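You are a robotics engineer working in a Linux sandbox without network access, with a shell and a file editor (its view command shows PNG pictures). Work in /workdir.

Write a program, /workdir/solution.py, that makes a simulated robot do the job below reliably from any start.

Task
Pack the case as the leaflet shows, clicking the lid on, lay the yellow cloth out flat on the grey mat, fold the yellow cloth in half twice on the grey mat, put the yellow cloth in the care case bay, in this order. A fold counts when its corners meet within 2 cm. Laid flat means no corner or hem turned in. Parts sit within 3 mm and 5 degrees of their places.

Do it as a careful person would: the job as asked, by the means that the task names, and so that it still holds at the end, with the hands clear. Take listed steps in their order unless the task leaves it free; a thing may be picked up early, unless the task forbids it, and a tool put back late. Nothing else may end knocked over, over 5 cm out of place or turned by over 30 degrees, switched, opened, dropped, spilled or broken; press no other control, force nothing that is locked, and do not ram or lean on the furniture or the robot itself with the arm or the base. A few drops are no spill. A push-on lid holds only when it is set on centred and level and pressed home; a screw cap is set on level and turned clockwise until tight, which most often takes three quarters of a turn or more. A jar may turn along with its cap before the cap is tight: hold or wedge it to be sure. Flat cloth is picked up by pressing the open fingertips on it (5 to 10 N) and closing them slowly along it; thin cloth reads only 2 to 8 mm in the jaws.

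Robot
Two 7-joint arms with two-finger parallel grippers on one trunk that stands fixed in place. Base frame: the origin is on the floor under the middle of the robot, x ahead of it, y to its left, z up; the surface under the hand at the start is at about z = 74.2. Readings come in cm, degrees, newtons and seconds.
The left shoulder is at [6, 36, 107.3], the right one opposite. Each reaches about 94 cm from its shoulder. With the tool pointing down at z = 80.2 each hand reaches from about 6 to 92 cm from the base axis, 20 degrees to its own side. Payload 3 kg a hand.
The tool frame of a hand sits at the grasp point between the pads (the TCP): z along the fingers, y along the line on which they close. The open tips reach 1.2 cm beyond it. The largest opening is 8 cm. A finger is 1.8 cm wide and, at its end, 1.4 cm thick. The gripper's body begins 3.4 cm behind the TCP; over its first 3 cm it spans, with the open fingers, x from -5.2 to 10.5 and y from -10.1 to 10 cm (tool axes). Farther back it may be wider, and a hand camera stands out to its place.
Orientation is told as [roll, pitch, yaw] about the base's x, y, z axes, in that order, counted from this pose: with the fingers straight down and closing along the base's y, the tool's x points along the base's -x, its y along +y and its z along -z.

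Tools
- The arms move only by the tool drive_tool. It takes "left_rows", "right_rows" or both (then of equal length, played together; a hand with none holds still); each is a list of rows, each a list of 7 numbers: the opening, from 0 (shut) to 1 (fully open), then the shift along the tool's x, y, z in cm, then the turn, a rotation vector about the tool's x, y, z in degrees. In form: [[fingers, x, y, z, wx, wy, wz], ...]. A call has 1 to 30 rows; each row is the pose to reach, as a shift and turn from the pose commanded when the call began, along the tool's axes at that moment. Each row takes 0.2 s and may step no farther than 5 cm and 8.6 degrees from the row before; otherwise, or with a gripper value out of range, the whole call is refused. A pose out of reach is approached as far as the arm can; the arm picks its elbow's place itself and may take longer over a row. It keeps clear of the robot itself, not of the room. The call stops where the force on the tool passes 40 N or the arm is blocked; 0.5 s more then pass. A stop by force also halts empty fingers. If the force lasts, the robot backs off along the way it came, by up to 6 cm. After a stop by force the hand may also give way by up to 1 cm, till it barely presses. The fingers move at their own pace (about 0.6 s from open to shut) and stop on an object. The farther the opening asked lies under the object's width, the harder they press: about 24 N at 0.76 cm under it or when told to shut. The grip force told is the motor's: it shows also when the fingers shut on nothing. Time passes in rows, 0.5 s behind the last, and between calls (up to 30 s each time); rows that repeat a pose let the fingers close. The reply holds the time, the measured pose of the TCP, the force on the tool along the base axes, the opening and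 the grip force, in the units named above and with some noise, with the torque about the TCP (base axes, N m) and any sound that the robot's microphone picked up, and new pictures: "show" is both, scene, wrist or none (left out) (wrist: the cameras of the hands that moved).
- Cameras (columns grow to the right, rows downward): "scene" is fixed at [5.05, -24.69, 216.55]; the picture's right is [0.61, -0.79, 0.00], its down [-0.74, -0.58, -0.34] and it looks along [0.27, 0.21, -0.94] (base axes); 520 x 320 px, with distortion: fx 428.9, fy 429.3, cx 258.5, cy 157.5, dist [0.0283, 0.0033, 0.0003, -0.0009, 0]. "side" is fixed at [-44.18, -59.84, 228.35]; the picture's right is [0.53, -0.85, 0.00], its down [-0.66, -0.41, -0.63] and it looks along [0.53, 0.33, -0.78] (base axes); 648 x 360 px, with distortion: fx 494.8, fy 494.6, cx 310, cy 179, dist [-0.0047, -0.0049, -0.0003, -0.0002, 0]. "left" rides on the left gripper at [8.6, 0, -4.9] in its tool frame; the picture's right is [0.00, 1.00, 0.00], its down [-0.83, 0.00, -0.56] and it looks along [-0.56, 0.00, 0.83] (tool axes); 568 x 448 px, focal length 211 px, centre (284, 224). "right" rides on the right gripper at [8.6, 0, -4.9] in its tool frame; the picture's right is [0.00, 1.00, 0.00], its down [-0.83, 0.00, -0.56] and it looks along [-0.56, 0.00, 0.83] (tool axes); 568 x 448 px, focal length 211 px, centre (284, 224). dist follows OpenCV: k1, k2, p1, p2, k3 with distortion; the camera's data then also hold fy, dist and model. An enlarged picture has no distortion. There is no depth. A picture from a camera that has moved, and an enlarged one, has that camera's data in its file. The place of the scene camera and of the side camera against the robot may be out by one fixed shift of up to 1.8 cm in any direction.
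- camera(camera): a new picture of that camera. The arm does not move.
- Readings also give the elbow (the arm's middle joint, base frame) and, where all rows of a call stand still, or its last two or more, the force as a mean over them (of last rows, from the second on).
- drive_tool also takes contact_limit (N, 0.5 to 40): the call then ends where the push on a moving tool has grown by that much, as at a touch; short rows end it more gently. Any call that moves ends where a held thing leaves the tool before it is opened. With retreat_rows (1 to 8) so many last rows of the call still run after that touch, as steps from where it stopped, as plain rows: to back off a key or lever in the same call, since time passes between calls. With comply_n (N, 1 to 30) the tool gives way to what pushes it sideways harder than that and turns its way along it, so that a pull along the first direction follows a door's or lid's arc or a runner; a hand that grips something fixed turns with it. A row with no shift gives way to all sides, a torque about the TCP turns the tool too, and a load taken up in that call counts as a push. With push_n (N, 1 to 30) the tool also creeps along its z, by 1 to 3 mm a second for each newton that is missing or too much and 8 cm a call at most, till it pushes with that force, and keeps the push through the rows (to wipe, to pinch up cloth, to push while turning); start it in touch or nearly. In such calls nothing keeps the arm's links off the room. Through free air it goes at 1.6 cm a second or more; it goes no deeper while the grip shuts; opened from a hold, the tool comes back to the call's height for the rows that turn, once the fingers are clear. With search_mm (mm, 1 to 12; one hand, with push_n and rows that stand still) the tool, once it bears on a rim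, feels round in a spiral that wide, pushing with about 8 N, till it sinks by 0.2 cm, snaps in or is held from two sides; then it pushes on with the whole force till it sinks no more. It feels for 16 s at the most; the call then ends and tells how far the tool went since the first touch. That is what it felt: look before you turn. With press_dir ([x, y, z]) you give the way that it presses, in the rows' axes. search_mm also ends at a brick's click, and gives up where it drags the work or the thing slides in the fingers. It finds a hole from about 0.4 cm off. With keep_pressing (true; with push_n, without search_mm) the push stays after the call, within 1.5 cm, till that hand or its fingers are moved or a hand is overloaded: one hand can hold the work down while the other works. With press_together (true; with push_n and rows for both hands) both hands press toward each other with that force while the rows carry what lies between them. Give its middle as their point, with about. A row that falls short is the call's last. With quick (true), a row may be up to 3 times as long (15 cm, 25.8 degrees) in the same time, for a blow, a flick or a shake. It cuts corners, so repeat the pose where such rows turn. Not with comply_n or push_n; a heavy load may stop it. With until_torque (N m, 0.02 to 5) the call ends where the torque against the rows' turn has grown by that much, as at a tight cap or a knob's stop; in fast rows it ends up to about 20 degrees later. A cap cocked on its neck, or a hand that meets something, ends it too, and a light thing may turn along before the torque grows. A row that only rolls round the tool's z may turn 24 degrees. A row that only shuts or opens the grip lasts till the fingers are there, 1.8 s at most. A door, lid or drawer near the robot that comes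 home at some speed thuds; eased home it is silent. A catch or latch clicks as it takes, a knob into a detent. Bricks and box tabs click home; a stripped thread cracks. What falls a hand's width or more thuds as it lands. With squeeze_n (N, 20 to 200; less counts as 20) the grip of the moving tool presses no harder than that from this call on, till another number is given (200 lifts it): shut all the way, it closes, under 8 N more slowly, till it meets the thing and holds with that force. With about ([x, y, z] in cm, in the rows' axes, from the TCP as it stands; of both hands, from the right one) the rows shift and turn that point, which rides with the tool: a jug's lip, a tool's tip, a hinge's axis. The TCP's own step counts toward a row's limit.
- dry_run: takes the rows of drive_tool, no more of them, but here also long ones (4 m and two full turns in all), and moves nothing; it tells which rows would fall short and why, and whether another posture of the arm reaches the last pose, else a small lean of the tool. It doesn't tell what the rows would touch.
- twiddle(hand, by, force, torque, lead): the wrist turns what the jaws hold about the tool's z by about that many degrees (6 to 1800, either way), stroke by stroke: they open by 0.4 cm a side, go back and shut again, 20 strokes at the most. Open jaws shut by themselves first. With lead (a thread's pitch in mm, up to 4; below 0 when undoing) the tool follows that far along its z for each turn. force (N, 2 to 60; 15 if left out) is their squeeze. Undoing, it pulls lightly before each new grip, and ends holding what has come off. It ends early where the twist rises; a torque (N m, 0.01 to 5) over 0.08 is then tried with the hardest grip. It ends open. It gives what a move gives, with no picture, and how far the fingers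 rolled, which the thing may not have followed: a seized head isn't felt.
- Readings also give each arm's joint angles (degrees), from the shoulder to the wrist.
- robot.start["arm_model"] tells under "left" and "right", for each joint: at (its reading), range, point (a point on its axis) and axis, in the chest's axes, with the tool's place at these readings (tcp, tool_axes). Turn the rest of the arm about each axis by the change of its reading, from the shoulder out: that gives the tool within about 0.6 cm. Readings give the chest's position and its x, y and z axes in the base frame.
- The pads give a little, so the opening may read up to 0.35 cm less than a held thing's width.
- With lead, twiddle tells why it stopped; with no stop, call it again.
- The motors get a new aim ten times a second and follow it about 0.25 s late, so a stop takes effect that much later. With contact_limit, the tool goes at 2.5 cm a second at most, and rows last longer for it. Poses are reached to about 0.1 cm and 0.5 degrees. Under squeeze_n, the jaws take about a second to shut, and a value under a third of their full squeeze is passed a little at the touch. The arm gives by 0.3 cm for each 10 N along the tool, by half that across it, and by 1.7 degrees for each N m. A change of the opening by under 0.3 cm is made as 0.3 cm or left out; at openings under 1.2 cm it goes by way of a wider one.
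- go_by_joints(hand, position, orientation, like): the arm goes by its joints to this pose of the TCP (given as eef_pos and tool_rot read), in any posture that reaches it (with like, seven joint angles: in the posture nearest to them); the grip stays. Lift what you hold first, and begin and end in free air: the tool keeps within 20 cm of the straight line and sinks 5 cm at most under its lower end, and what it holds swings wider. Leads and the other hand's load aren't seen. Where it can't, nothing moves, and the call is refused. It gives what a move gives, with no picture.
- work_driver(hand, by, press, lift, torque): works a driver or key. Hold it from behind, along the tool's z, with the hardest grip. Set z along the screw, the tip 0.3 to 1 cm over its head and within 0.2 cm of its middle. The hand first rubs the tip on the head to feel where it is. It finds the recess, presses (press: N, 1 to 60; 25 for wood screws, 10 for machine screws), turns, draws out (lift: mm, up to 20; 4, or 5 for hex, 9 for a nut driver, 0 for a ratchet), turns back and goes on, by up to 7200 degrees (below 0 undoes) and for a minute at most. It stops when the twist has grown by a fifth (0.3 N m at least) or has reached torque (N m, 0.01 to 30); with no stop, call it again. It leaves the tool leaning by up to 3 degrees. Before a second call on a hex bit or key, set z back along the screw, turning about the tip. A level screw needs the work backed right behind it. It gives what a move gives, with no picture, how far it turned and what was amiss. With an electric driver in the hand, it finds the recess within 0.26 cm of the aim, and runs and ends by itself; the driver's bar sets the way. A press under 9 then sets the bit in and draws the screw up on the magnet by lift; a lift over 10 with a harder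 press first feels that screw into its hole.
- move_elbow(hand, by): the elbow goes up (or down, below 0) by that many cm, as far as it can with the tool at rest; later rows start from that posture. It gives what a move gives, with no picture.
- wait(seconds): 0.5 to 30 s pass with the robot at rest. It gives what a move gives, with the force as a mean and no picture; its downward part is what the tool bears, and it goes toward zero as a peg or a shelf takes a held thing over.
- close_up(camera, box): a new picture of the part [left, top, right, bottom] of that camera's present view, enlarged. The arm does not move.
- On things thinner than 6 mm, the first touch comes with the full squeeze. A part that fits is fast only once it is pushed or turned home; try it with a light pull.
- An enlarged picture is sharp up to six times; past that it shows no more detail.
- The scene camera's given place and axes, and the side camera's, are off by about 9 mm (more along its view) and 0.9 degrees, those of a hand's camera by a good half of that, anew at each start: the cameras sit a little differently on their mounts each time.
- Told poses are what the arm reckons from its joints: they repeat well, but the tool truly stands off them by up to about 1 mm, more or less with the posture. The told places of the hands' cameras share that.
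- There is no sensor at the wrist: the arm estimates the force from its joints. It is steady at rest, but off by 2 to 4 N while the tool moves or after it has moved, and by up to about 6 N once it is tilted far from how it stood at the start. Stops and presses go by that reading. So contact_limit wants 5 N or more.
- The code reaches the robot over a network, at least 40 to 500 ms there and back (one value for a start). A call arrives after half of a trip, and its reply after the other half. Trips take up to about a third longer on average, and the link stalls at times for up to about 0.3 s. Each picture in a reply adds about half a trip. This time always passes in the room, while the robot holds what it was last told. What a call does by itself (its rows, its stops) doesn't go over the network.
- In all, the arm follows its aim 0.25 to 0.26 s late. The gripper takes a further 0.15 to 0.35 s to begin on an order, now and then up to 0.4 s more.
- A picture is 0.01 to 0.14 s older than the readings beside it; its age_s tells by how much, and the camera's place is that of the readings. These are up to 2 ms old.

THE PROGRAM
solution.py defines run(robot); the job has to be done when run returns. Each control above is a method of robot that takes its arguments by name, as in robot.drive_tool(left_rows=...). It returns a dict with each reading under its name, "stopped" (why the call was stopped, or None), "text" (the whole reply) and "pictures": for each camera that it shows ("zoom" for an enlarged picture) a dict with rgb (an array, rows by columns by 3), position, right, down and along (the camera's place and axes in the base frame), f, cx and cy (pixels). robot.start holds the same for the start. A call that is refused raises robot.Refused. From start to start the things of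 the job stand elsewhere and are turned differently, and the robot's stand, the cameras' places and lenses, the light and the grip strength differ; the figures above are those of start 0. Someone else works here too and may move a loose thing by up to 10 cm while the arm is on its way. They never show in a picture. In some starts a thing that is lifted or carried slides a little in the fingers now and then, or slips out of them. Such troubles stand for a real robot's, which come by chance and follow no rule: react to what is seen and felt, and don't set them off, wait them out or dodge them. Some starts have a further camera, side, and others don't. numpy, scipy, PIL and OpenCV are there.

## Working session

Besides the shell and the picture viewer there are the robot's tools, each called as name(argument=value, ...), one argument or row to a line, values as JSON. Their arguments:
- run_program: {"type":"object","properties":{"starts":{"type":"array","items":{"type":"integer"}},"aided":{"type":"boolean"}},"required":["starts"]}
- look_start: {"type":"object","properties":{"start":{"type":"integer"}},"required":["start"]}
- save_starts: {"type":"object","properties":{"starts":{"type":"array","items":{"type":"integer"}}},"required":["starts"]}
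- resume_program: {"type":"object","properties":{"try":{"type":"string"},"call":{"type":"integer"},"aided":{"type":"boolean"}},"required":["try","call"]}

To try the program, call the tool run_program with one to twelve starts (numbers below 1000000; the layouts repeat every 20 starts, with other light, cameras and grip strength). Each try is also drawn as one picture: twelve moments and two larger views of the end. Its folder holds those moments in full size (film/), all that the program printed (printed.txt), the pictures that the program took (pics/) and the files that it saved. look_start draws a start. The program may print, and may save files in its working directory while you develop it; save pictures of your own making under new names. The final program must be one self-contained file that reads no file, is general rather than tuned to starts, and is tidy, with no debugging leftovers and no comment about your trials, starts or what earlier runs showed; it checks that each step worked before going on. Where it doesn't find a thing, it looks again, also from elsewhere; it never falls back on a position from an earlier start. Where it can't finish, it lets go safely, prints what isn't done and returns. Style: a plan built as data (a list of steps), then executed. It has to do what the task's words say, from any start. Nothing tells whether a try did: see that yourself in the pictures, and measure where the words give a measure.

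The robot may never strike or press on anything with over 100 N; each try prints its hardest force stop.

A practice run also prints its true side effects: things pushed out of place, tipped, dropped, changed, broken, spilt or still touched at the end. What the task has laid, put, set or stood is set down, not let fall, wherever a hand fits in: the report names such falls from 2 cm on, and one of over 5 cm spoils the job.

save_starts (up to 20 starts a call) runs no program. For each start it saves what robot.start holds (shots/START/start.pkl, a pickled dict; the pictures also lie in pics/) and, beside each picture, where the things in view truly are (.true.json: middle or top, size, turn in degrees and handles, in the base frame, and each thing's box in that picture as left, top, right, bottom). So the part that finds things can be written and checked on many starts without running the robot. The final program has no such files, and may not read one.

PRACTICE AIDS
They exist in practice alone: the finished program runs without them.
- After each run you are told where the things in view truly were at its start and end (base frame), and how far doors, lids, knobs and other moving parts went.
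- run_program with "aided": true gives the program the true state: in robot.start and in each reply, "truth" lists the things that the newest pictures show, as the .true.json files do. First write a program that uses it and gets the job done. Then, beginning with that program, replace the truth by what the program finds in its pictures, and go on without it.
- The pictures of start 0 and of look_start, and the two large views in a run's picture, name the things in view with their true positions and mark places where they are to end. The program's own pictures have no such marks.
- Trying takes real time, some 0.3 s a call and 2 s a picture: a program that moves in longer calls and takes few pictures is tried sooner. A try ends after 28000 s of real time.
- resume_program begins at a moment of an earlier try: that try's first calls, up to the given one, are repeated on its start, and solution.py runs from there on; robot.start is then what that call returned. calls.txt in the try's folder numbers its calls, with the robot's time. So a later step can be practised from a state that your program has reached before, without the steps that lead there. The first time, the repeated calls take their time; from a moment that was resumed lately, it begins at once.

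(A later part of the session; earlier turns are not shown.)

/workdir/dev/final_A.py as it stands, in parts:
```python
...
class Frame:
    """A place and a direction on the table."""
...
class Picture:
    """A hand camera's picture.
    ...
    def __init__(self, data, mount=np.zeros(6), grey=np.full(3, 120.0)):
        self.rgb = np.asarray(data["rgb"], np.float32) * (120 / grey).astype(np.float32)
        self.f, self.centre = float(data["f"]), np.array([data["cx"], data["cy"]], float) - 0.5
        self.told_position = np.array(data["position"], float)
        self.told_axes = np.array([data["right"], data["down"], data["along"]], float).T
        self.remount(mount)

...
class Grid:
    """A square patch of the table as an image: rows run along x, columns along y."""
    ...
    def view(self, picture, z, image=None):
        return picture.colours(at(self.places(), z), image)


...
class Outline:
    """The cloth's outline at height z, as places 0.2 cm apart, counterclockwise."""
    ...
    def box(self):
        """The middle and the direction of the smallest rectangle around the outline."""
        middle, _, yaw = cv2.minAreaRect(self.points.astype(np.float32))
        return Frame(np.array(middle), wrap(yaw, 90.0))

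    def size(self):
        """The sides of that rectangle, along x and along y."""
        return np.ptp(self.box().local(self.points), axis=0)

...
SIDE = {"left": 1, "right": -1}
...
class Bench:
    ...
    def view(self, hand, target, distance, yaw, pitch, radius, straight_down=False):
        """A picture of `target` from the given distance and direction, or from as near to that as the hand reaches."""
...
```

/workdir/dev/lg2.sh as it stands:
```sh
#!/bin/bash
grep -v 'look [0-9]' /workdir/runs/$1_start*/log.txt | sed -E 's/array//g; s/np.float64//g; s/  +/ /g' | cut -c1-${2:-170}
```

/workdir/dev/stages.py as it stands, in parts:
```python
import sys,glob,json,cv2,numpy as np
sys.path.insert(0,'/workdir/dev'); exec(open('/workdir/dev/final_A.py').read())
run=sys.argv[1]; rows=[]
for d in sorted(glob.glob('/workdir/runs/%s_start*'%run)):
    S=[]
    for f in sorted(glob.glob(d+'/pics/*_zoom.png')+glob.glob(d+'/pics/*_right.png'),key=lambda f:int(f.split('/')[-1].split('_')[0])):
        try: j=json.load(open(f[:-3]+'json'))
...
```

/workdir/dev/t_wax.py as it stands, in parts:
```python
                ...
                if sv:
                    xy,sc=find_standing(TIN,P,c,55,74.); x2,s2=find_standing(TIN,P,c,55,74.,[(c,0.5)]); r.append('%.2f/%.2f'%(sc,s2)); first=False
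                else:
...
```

View /workdir/v/st112_0.png

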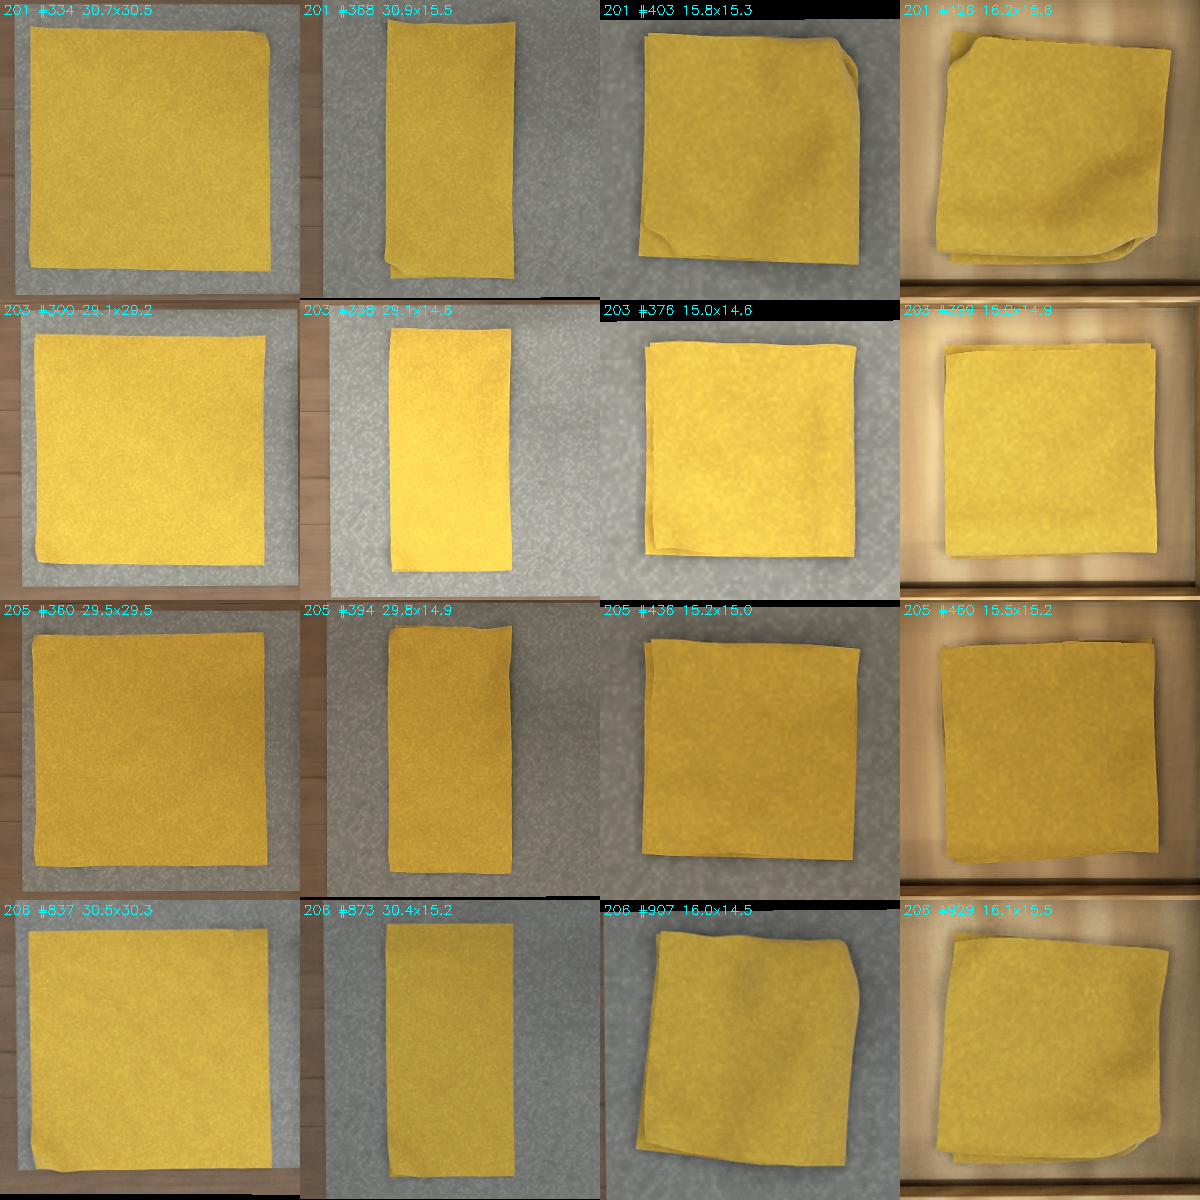

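View /workdir/v/st112_1.png

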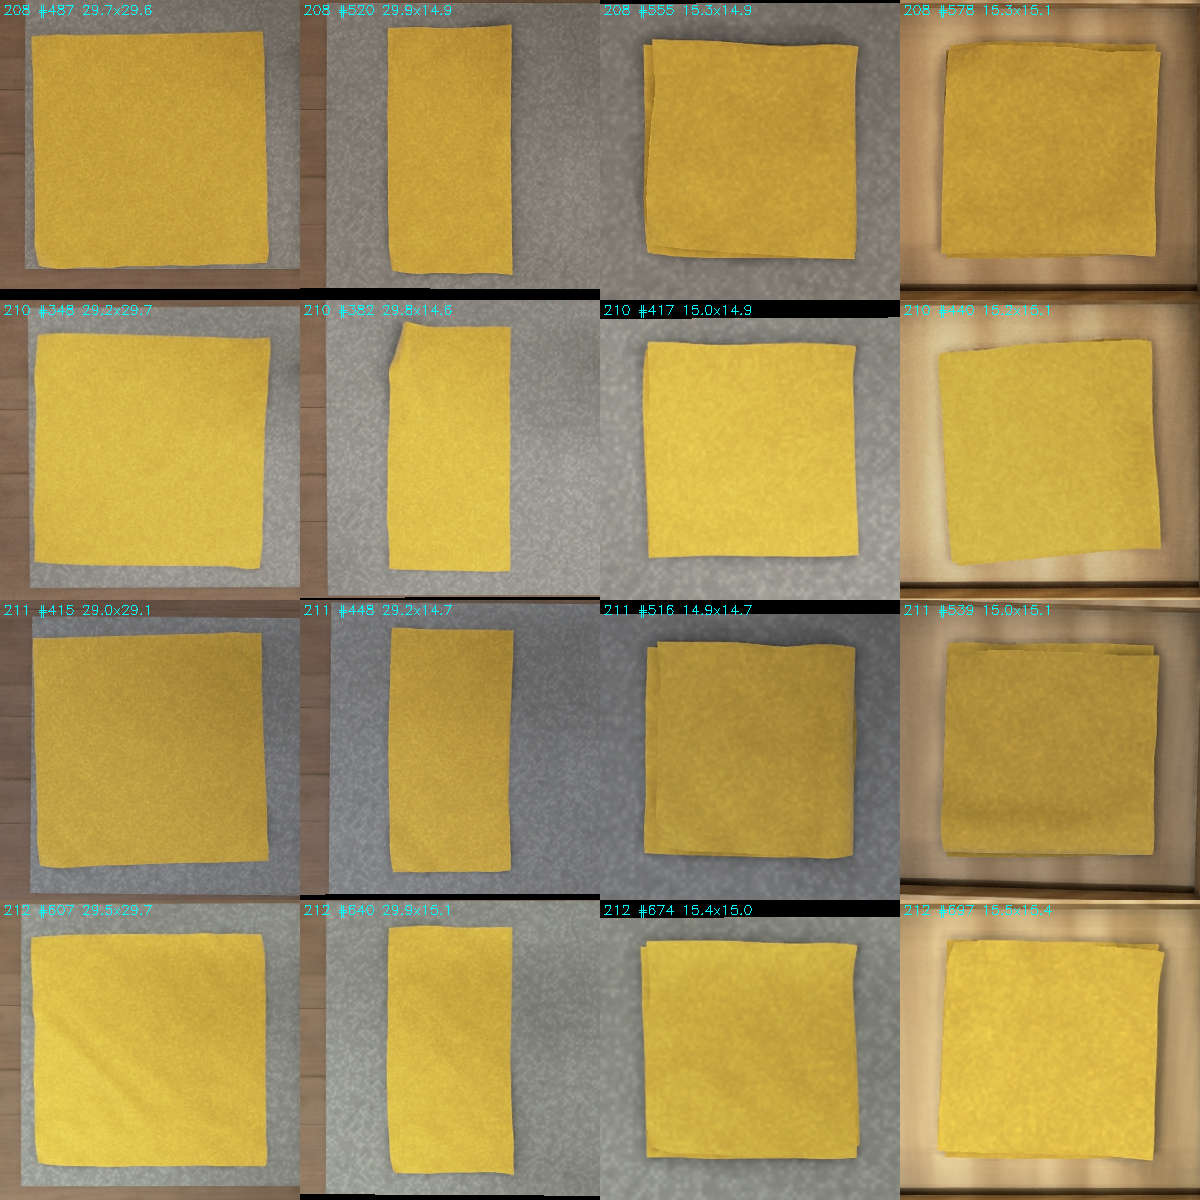

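View /workdir/v/st112_2.png

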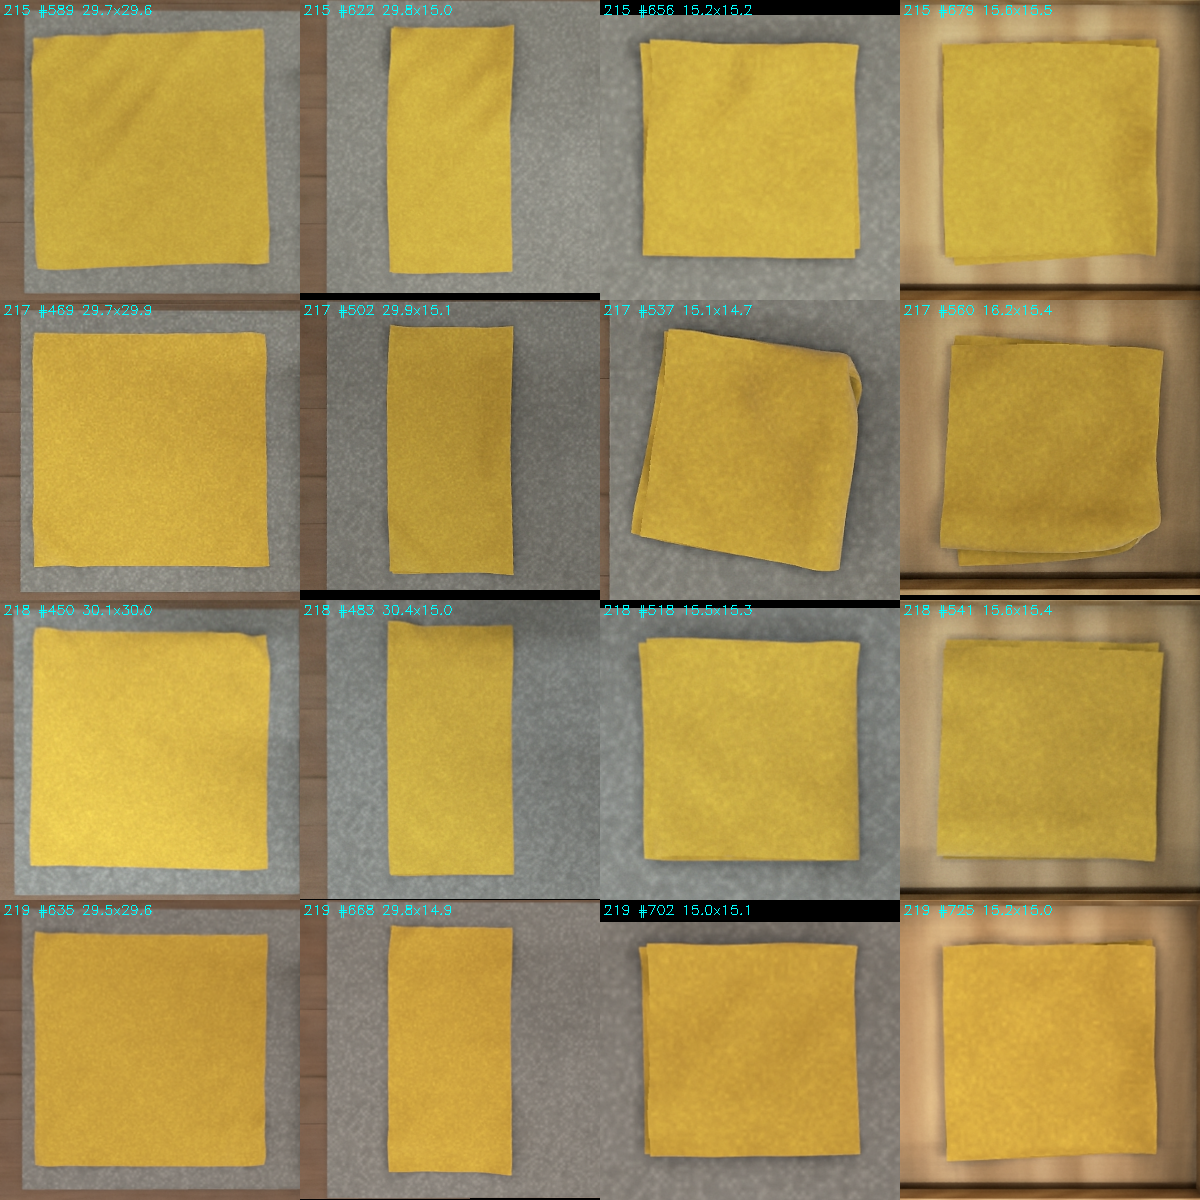

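```bash
cd /workdir && cat > dev/ears.py <<'EOF'
import sys,glob,json,cv2,numpy as np
exec(open('/workdir/dev/final_A.py').read())
run=sys.argv[1]; rows=[]
for d in sorted(glob.glob('/workdir/runs/%s_start*'%run)):
    S=[]
    for f in sorted(glob.glob(d+'/pics/*_zoom.png'),key=lambda f:int(f.split('/')[-1].split('_')[0])):
        j=json.load(open(f[:-3]+'json')); S.append((int(f.split('/')[-1].split('_')[0]),f,j))
    def load(s):
        j=dict(s[2]); j['rgb']=cv2.imread(s[1])[:,:,::-1]; return Picture(j)
    for i in range(len(S)-1,0,-1):
        if S[i][2]['position'][2]>114:
            p=load(S[i])
            try: o=Outline(p,p.position[:2],74.4,30)
            except Trouble: continue
            if o.area>800: break
    row=[]; txt=[]
    for s,(hand,way) in zip(S[i+1:i+5],(("right", -1), ("right", 1), ("left", 1), ("left", -1))):
        signs=np.array([way,SIDE[hand]]); guess,top=o.apex(signs); q=load(s)
        apex,short=Outline(q,guess,74.35,11).apex(signs,Frame(guess,o.box().yaw))
        g=Grid(apex-2*signs,4,150/8); im=np.ascontiguousarray(np.clip(np.nan_to_num(g.view(q,74.35)),0,255).astype(np.uint8)[::-1,::-1])
        im2=np.clip(np.nan_to_num(Grid(guess-2*signs,4,150/8).view(p,74.35)),0,255).astype(np.uint8)[::-1,::-1]
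        cv2.putText(im,'%s t%.2f s%.2f'%(d[-3:],top,short),(3,14),0,.42,(0,0,255),1); row+= [im,im2]; txt.append('%.2f/%.2f'%(top,short))
    print(d[-3:],txt); rows.append(np.hstack(row))
cv2.imwrite('/workdir/v/ears%s.png'%run,np.vstack(rows)[:,:,::-1])
EOF
python3 dev/ears.py 112
```

```text
201 ['0.03/0.04', '0.71/0.61', '-0.02/-0.03', '0.27/0.25']
203 ['0.11/0.17', '-0.11/0.30', '0.21/0.24', '0.46/0.41']
205 ['0.06/0.21', '0.17/0.20', '0.33/0.19', '0.26/0.12']
206 ['0.07/-0.02', '0.20/1.04', '0.18/0.30', '0.74/0.78']
208 ['0.34/0.49', '0.27/0.11', '0.12/0.14', '0.67/0.45']
210 ['0.23/0.35', '0.07/-0.12', '0.57/0.36', '0.49/0.45']
211 ['0.25/-0.10', '0.18/0.25', '0.16/0.08', '0.46/0.41']
212 ['0.17/0.16', '0.59/0.66', '0.35/0.18', '0.72/0.93']
215 ['0.16/0.11', '0.04/0.00', '0.57/0.50', '0.41/0.30']
217 ['-0.03/0.17', '0.31/0.12', '0.23/0.18', '0.22/0.25']
218 ['0.16/0.14', '0.76/0.88', '0.07/-0.04', '0.25/0.23']
219 ['0.38/0.35', '0.11/-0.03', '0.25/0.34', '0.31/0.26']
```

View /workdir/v/ears112.png

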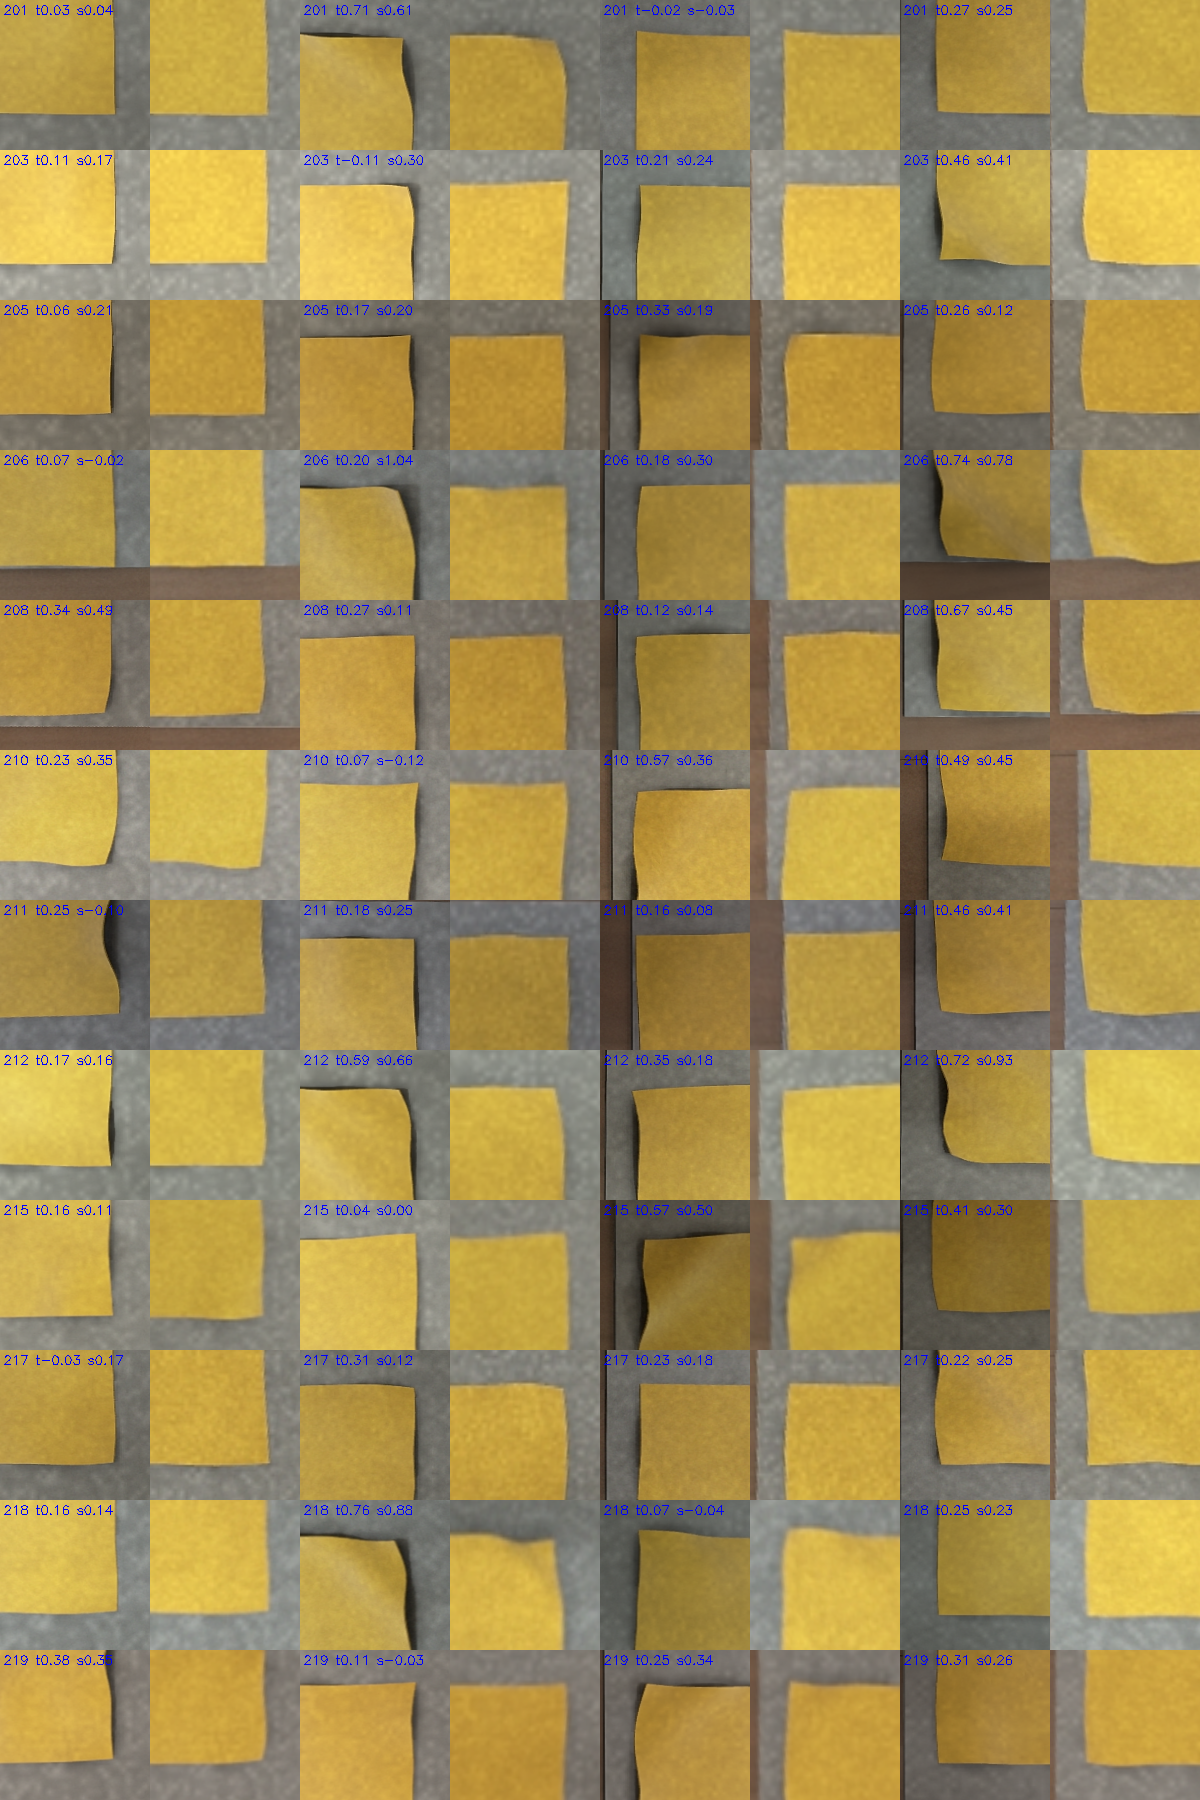

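```bash
cd /workdir && cat > dev/packets.py <<'EOF'
import sys,glob,json,cv2,numpy as np
exec(open('/workdir/dev/final_A.py').read())
np.set_printoptions(precision=2,suppress=True)
ims=[]
for d in sorted(sum((glob.glob('/workdir/runs/%s_start*'%r) for r in sys.argv[1:]),[])):
    seen=False
    for f in sorted(glob.glob(d+'/pics/*_zoom.png'),key=lambda f:int(f.split('/')[-1].split('_')[0])):
        j=json.load(open(f[:-3]+'json'))
        if j['position'][2]<114 or j['f']<600: continue
        j['rgb']=cv2.imread(f)[:,:,::-1]; p=Picture(j)
        try: o=Outline(p,p.position[:2],74.4,20)
        except Trouble: continue
        if o.area>330: continue
        C=[o.apex(np.array(s)) for s in ((-1,-1),(1,-1),(1,1),(-1,1))]; A=np.array([c[0] for c in C])
        n=f.split('/')[-1][:3]
        print(d[-3:],n,o.size(),'fill %.3f'%(o.area/np.prod(o.size())),'short',np.array([c[1] for c in C]),'yaw %.1f'%o.box().yaw,'y %.0f'%o.centre[1])
        if d[-3:] in('219','110','100','107','116'):
            im=np.ascontiguousarray(np.clip(np.nan_to_num(Grid(o.centre,11,240/22).view(p,74.4)),0,255).astype(np.uint8)[::-1,::-1]); cv2.putText(im,d[-3:]+' '+n,(3,14),0,.45,(0,255,255),1); ims.append(im)
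while len(ims)%6: ims.append(ims[0]*0)
cv2.imwrite('/workdir/v/packets.png',np.vstack([np.hstack(ims[k:k+6]) for k in range(0,len(ims),6)])[:,:,::-1])
EOF
python3 dev/packets.py 110 112; grep -n "SPLAY =\|COVER =" dev/src_bak3/s80_fold.py dev/src_bak*/s80_fold.py
```

```text
100 398 [15.33 15.01] fill 0.988 short [0.14 0.04 0.29 0.22] yaw 1.0 y 4
100 402 [15.32 15.02] fill 0.985 short [0.09 0.1  0.36 0.24] yaw 1.0 y 4
100 421 [15.46 15.36] fill 0.988 short [0.22 0.32 0.18 0.23] yaw -1.2 y -36
104 616 [15.14 15.07] fill 0.979 short [0.19 0.2  0.3  0.25] yaw 0.8 y -7
104 620 [15.15 14.92] fill 0.982 short [0.18 0.26 0.32 0.21] yaw 1.4 y -7
104 638 [15.4 15.3] fill 0.979 short [0.25 0.26 0.25 0.26] yaw 0.0 y -47
107 463 [15.17 15.01] fill 0.988 short [0.11 0.35 0.22 0.27] yaw -0.9 y -1
107 467 [15.07 15.07] fill 0.979 short [0.11 0.38 0.22 0.27] yaw -0.8 y -1
107 486 [15.36 15.35] fill 0.981 short [0.25 0.12 0.23 0.29] yaw 2.1 y -41
109 507 [15.61 15.19] fill 0.973 short [0.31 0.18 0.3  0.09] yaw -0.6 y -2
109 511 [15.52 15.12] fill 0.980 short [0.3  0.24 0.34 0.16] yaw -1.0 y -2
109 530 [15.67 15.53] fill 0.980 short [0.28 0.41 0.2  0.43] yaw -1.7 y -42
110 667 [14.6  14.32] fill 0.971 short [0.3  1.41 0.1  0.21] yaw -1.0 y 8
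110 672 [14.61 14.2 ] fill 0.974 short [0.27 1.44 0.07 0.19] yaw -0.8 y 8
110 690 [15.62 14.53] fill 0.936 short [1.63 0.03 0.18 0.52] yaw -3.4 y -32
113 581 [14.98 14.9 ] fill 0.982 short [0.08 0.21 0.11 0.3 ] yaw -1.4 y -1
113 585 [14.88 14.98] fill 0.982 short [0.09 0.21 0.16 0.26] yaw -1.6 y -1
113 604 [15.1 15.1] fill 0.980 short [0.15 0.04 0.14 0.18] yaw 1.4 y -41
114 780 [15.18 14.87] fill 0.980 short [0.11 0.15 0.08 0.39] yaw 0.6 y 5
114 784 [15.   15.08] fill 0.978 short [0.09 0.17 0.09 0.39] yaw 0.0 y 4
114 803 [15.1  15.26] fill 0.978 short [0.18 0.26 0.45 0.24] yaw 0.0 y -36
116 520 [15.65 15.11] fill 0.979 short [0.11 0.18 0.2  0.19] yaw -0.9 y 4
116 524 [15.68 15.11] fill 0.974 short [0.06 0.2  0.2  0.19] yaw -0.9 y 4
116 543 [17.18 15.7 ] fill 0.892 short [ 0.2  -0.05  0.25  0.31] yaw 0.0 y -37
201 403 [15.77 15.31] fill 0.973 short [0.05 1.37 0.15 0.12] yaw -1.6 y -2
201 407 [15.86 15.29] fill 0.966 short [0.03 1.37 0.12 0.19] yaw -1.7 y -2
201 426 [16.18 15.64] fill 0.946 short [1.91 0.09 0.16 0.6 ] yaw -4.1 y -42
203 376 [14.99 14.6 ] fill 0.994 short [0.19 0.19 0.23 0.26] yaw -0.4 y 9
203 380 [15.   14.61] fill 0.991 short [0.25 0.23 0.15 0.25] yaw 0.0 y 9
203 399 [15.05 14.89] fill 0.990 short [0.18 0.23 0.26 0.35] yaw 0.5 y -32
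205 436 [15.18 15.04] fill 0.982 short [0.2  0.26 0.13 0.24] yaw -1.5 y 4
205 441 [15.11 15.06] fill 0.984 short [0.27 0.28 0.13 0.27] yaw -1.4 y 4
205 460 [15.48 15.17] fill 0.976 short [0.33 0.1  0.29 0.4 ] yaw 2.1 y -37
206 907 [16.01 14.51] fill 0.958 short [0.31 0.81 0.29 0.22] yaw -5.1 y 10
206 911 [16.04 14.56] fill 0.951 short [0.32 0.86 0.24 0.28] yaw -4.8 y 10
206 929 [16.08 15.53] fill 0.937 short [1.79 0.05 0.26 0.54] yaw -3.8 y -31
208 555 [15.27 14.95] fill 0.974 short [0.17 0.11 0.19 0.56] yaw -0.4 y -7
208 559 [15.19 14.89] fill 0.982 short [0.12 0.14 0.28 0.59] yaw -0.4 y -7
208 578 [15.32 15.14] fill 0.978 short [0.2  0.29 0.63 0.2 ] yaw -1.3 y -47
210 417 [15.   14.93] fill 0.976 short [0.09 0.24 0.25 0.26] yaw 0.5 y 8
210 421 [14.9 15. ] fill 0.973 short [0.09 0.31 0.25 0.25] yaw 0.0 y 8
210 440 [15.17 15.1 ] fill 0.973 short [0.2  0.19 0.34 0.26] yaw 3.7 y -32
211 516 [14.94 14.69] fill 0.982 short [0.3 0.3 0.5 0.3] yaw -1.2 y -12
211 520 [14.92 14.74] fill 0.978 short [0.27 0.31 0.54 0.33] yaw -1.7 y -12
211 539 [15.01 15.11] fill 0.978 short [0.33 0.37 0.34 0.33] yaw -0.5 y -52
212 674 [15.39 15.  ] fill 0.973 short [0.17 0.23 0.29 0.38] yaw 0.9 y -11
212 678 [15.25 15.08] fill 0.976 short [0.18 0.25 0.32 0.28] yaw 0.7 y -11
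212 697 [15.48 15.4 ] fill 0.974 short [0.26 0.19 0.34 0.36] yaw -2.1 y -51
215 656 [15.2 15.2] fill 0.972 short [0.32 0.18 0.04 0.18] yaw 0.0 y -1
215 660 [15.1  15.29] fill 0.970 short [ 0.24  0.19 -0.03  0.23] yaw 0.0 y -1
215 679 [15.57 15.46] fill 0.962 short [0.34 0.09 0.23 0.46] yaw 1.6 y -41
217 537 [15.12 14.73] fill 0.962 short [0.09 1.16 0.29 0.23] yaw -9.8 y -10
217 541 [15.07 14.73] fill 0.962 short [0.1  1.19 0.3  0.26] yaw -9.5 y -10
217 560 [16.18 15.41] fill 0.912 short [1.86 0.2  0.25 0.66] yaw -3.7 y -51
218 518 [15.48 15.32] fill 0.971 short [0.11 0.04 0.07 0.25] yaw -0.1 y 4
218 522 [15.5  15.29] fill 0.971 short [0.18 0.12 0.03 0.25] yaw 0.0 y 4
218 541 [15.62 15.45] fill 0.978 short [0.12 0.21 0.38 0.29] yaw -2.0 y -36
219 477 [15.09 14.99] fill 0.980 short [0.17 0.28 0.12 0.32] yaw -0.2 y -1
219 481 [15.12 14.97] fill 0.973 short [0.09 0.33 0.23 0.33] yaw 0.0 y -1
219 500 [16.81 15.22] fill 0.926 short [0.45 0.86 1.32 0.37] yaw 4.4 y -41
219 702 [14.97 15.08] fill 0.981 short [0.16 0.21 0.09 0.35] yaw 1.0 y -1
219 706 [14.91 15.07] fill 0.980 short [0.13 0.22 0.14 0.39] yaw 0.9 y -1
219 725 [15.2  15.03] fill 0.981 short [0.19 0.06 0.18 0.1 ] yaw 1.5 y -41
dev/src_bak3/s80_fold.py:4:SPLAY = {"left": 28.0, "right": 8.0}    # for the second fold the hands lean outward, and press with the heels of their fingertips
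dev/src_bak3/s80_fold.py:5:COVER = {"left": 0.05, "right": -0.8}   # how far these stand within the strip's edges; the folded edge spreads when pressed
dev/src_bak2/s80_fold.py:4:SPLAY = {"left": 28.0, "right": 15.0}  # the second fold has the hands so close together that they must lean outward
dev/src_bak2/s80_fold.py:5:COVER = {"left": 0.05, "right": 0.1}  # how far the heels of their fingertips then stand within the strip's edges
dev/src_bak3/s80_fold.py:4:SPLAY = {"left": 28.0, "right": 8.0}    # for the second fold the hands lean outward, and press with the heels of their fingertips
dev/src_bak3/s80_fold.py:5:COVER = {"left": 0.05, "right": -0.8}   # how far these stand within the strip's edges; the folded edge spreads when pressed
dev/src_bak4/s80_fold.py:4:SPLAY = {"left": 28.0, "right": 13.0}   # for the second fold the hands lean outward, and press with the heels of their fingertips
dev/src_bak4/s80_fold.py:5:COVER = {"left": 0.05, "right": -0.35}  # how far these stand within the strip's edges; the folded edge spreads when pressed
```

View /workdir/v/packets.png

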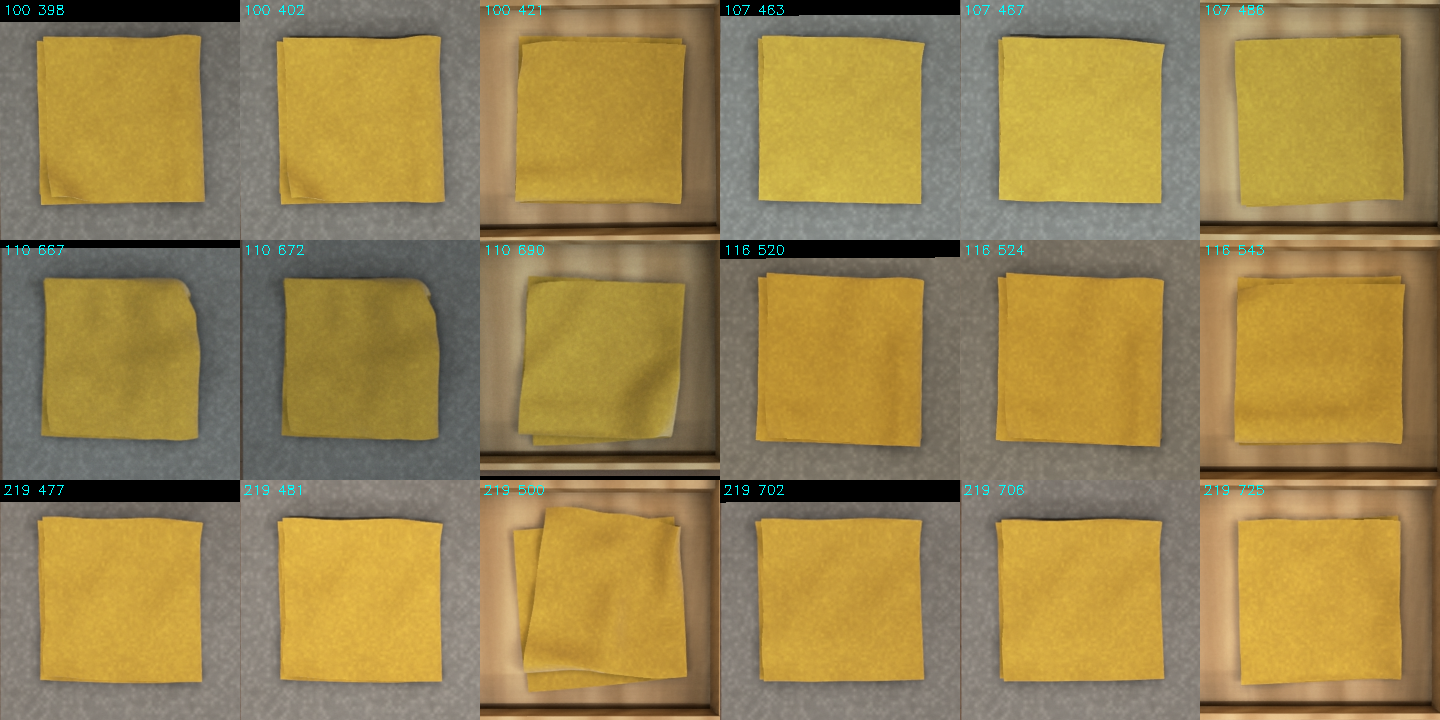

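```bash
cd /workdir && for r in 098_start40 103_start64 104* 105* 106* 107* 108* 109_start62 110_start100; do for d in runs/$r; do [ -f $d/solution.py ] && echo $d $(grep -hE "^(SPLAY|COVER) =" $d/solution.py | cut -d'#' -f1) $(grep -E "pinch \[\('left'.*right|toppled" $d/log.txt | sed -E 's/\[\[.*\]\]//; s/ +/ /g' | cut -d' ' -f4- | tr '\n' '|' | cut -c1-330); done; done; for s in 100 104 107 109 110 113 114 116; do echo $s $(grep -E "press \('l'.*-28" runs/110_start$s/log.txt | sed -E 's/array//g; s/np.float64//g; s/  +/ /g' | cut -c12-200) $(grep -E "pinch \[\('left'.*right" runs/110_start$s/log.txt | tail -1| cut -c18-); done
```

```text
runs/098_start40 SPLAY = {"left": 28.0, "right": 15.0} COVER = {"left": 0.05, "right": 0.1} pinch [('left', 0.23), ('right', 0.23)]|pinch [('left', 0.42), ('right', 0.19)]|toppled 0.25 3.4 {01:0.9,02:2.9,12:2.5,03:0.8,13:0.6,23:3.0}|
runs/103_start64 SPLAY = {"left": 28.0, "right": 8.0} COVER = {"left": 0.05, "right": -0.8} pinch [('left', 0.21), ('right', 0.23)]|pinch [('left', 0.48), ('right', 0.2)]|toppled 0.26 3.7 {01:3.2,02:3.6,12:0.4,03:0.8,13:3.1,23:3.5}|
runs/104_start0
runs/105_start1
runs/106_start62 SPLAY = {"left": 28.0, "right": 8.0} COVER = {"left": 0.05, "right": -0.8}
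runs/107_start62 SPLAY = {"left": 28.0, "right": 8.0} COVER = {"left": 0.05, "right": -0.8}
runs/108_start62 SPLAY = {"left": 28.0, "right": 13.0} COVER = {"left": 0.05, "right": -0.35}
runs/109_start62 SPLAY = {"left": 28.0, "right": 13.0} COVER = {"left": 0.05, "right": -0.35} pinch [('left', 0.21), ('right', 0.21)]|pinch [('left', 0.42), ('right', 0.21)]|toppled 0.25 3.3 {01:0.5,02:0.4,12:0.1,03:0.8,13:1.1,23:1.0}|toppled 0.27 3.3 {01:0.2,02:0.5,12:0.2,03:0.9,13:0.7,23:0.5}|
runs/110_start100 SPLAY = {"left": 28.0, "right": 13.0} COVER = {"left": 0.05, "right": -0.35} pinch [('left', 0.2), ('right', 0.2)]|pinch [('left', 0.38), ('right', 0.21)]|toppled 0.25 3.0 {01:1.6,02:1.1,12:1.8,03:0.9,13:1.2,23:1.2}|toppled 0.25 3.1 {01:1.5,02:0.7,12:1.5,03:0.8,13:1.2,23:0.6}|
100 press ('l', ([ 50.86, 6.58, -88.84, -28. ]), ([ 0. , -0.1 , 0.11]), (6.6)) ('r', ([ 51.01, -7.48, 88.95, -13. ]), ([-0.01, -0.03, 0.08]), (3.6)) [('left', 0.38), ('right', 0.21)]
104 press ('l', ([ 51.08, -3.4 , -90. , -28. ]), ([-0.01, -0.06, 0.17]), (3.9)) ('r', ([ 51.08, -17.65, 89.83, -13. ]), ([ 0.06, -0.02, 0.03]), (0.5)) [('left', 0.43), ('right', 0.32)]
107 press ('l', ([ 51.13, 1.28, -90. , -28. ]), ([ 0.08, -0.25, 0.08]), (2.8)) ('r', ([ 51.09, -12.98, 89.92, -13. ]), ([0.04, 0.06, 0.04]), (2.6)) [('left', 0.34), ('right', 0.24)]
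109 press ('l', ([ 50.9 , 1.19, -90.1 , -28. ]), ([ 0.04, -0.27, 0.14]), (4.2)) ('r', ([ 51.02, -12.89, 92.27, -13. ]), ([0. , 0.13, 0.08]), (5.2)) [('left', 0.46), ('right', 0.29)]
110 press ('l', ([ 55.91, 11.38, -89.43, -28. ]), ([-0. , -0.16, 0.12]), (2.5)) ('r', ([ 56.02, -2.73, 90.64, -13. ]), ([0.08, 0.04, 0.1 ]), (3.2)) [('left', 0.36), ('right', 0.15)]
113 press ('l', ([ 51.2 , 1.49, -90.84, -28. ]), ([ 0.02, -0.14, 0.2 ]), (2.6)) ('r', ([ 51.22, -12.64, 90.57, -13. ]), ([0.13, 0.06, 0.04]), (10.2)) [('left', 0.47), ('right', 0.36)]
114 press ('l', ([ 61.09, 6.8 , -89.78, -28. ]), ([-0.02, -0.09, 0.2 ]), (3.1)) ('r', ([ 61.08, -7.42, 90.17, -13. ]), ([-0.04, -0.06, 0.06]), (4.0)) [('left', 0.49), ('right', 0.34)]
116 press ('l', ([ 61.06, 6.47, -90. , -28. ]), ([ 0.05, -0.17, 0.14]), (3.0)) ('r', ([ 61. , -7.78, 88.75, -13. ]), ([0.05, 0.08, 0.05]), (3.4)) [('left', 0.29), ('right', 0.21)]grep: runs/104_start0/log.txt: No such file or directory
grep: runs/105_start1/log.txt: No such file or directory
```

```bash
cd /workdir && cat > dev/crease.py <<'EOF'
import sys,glob,json,cv2,numpy as np
exec(open('/workdir/dev/final_A.py').read())
ims=[]
for d in sorted(sum((glob.glob('/workdir/runs/%s_start*'%r) for r in sys.argv[1:]),[])):
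    if d[-3:] in ('115','119','118','108'): continue
    for f in sorted(glob.glob(d+'/pics/*_zoom.png'),key=lambda f:int(f.split('/')[-1].split('_')[0])):
        j=json.load(open(f[:-3]+'json'))
        if abs(j['position'][2]-87.35)>.4 or j['along'][1]<.2: continue
        j['rgb']=cv2.imread(f)[:,:,::-1]; p=Picture(j)
        im=np.ascontiguousarray(np.clip(np.nan_to_num(Grid(p.position[:2],6,240/12).view(p,74.35)),0,255).astype(np.uint8)[::-1,::-1]); cv2.putText(im,d[-3:]+' '+f.split('/')[-1][:3],(3,14),0,.45,(0,0,255),1); ims.append(im)
while len(ims)%6: ims.append(ims[0]*0)
cv2.imwrite('/workdir/v/crease.png',np.vstack([np.hstack(ims[k:k+6]) for k in range(0,len(ims),6)])[:,:,::-1])
EOF
python3 dev/crease.py 110 112
```

```text
(no output)
```

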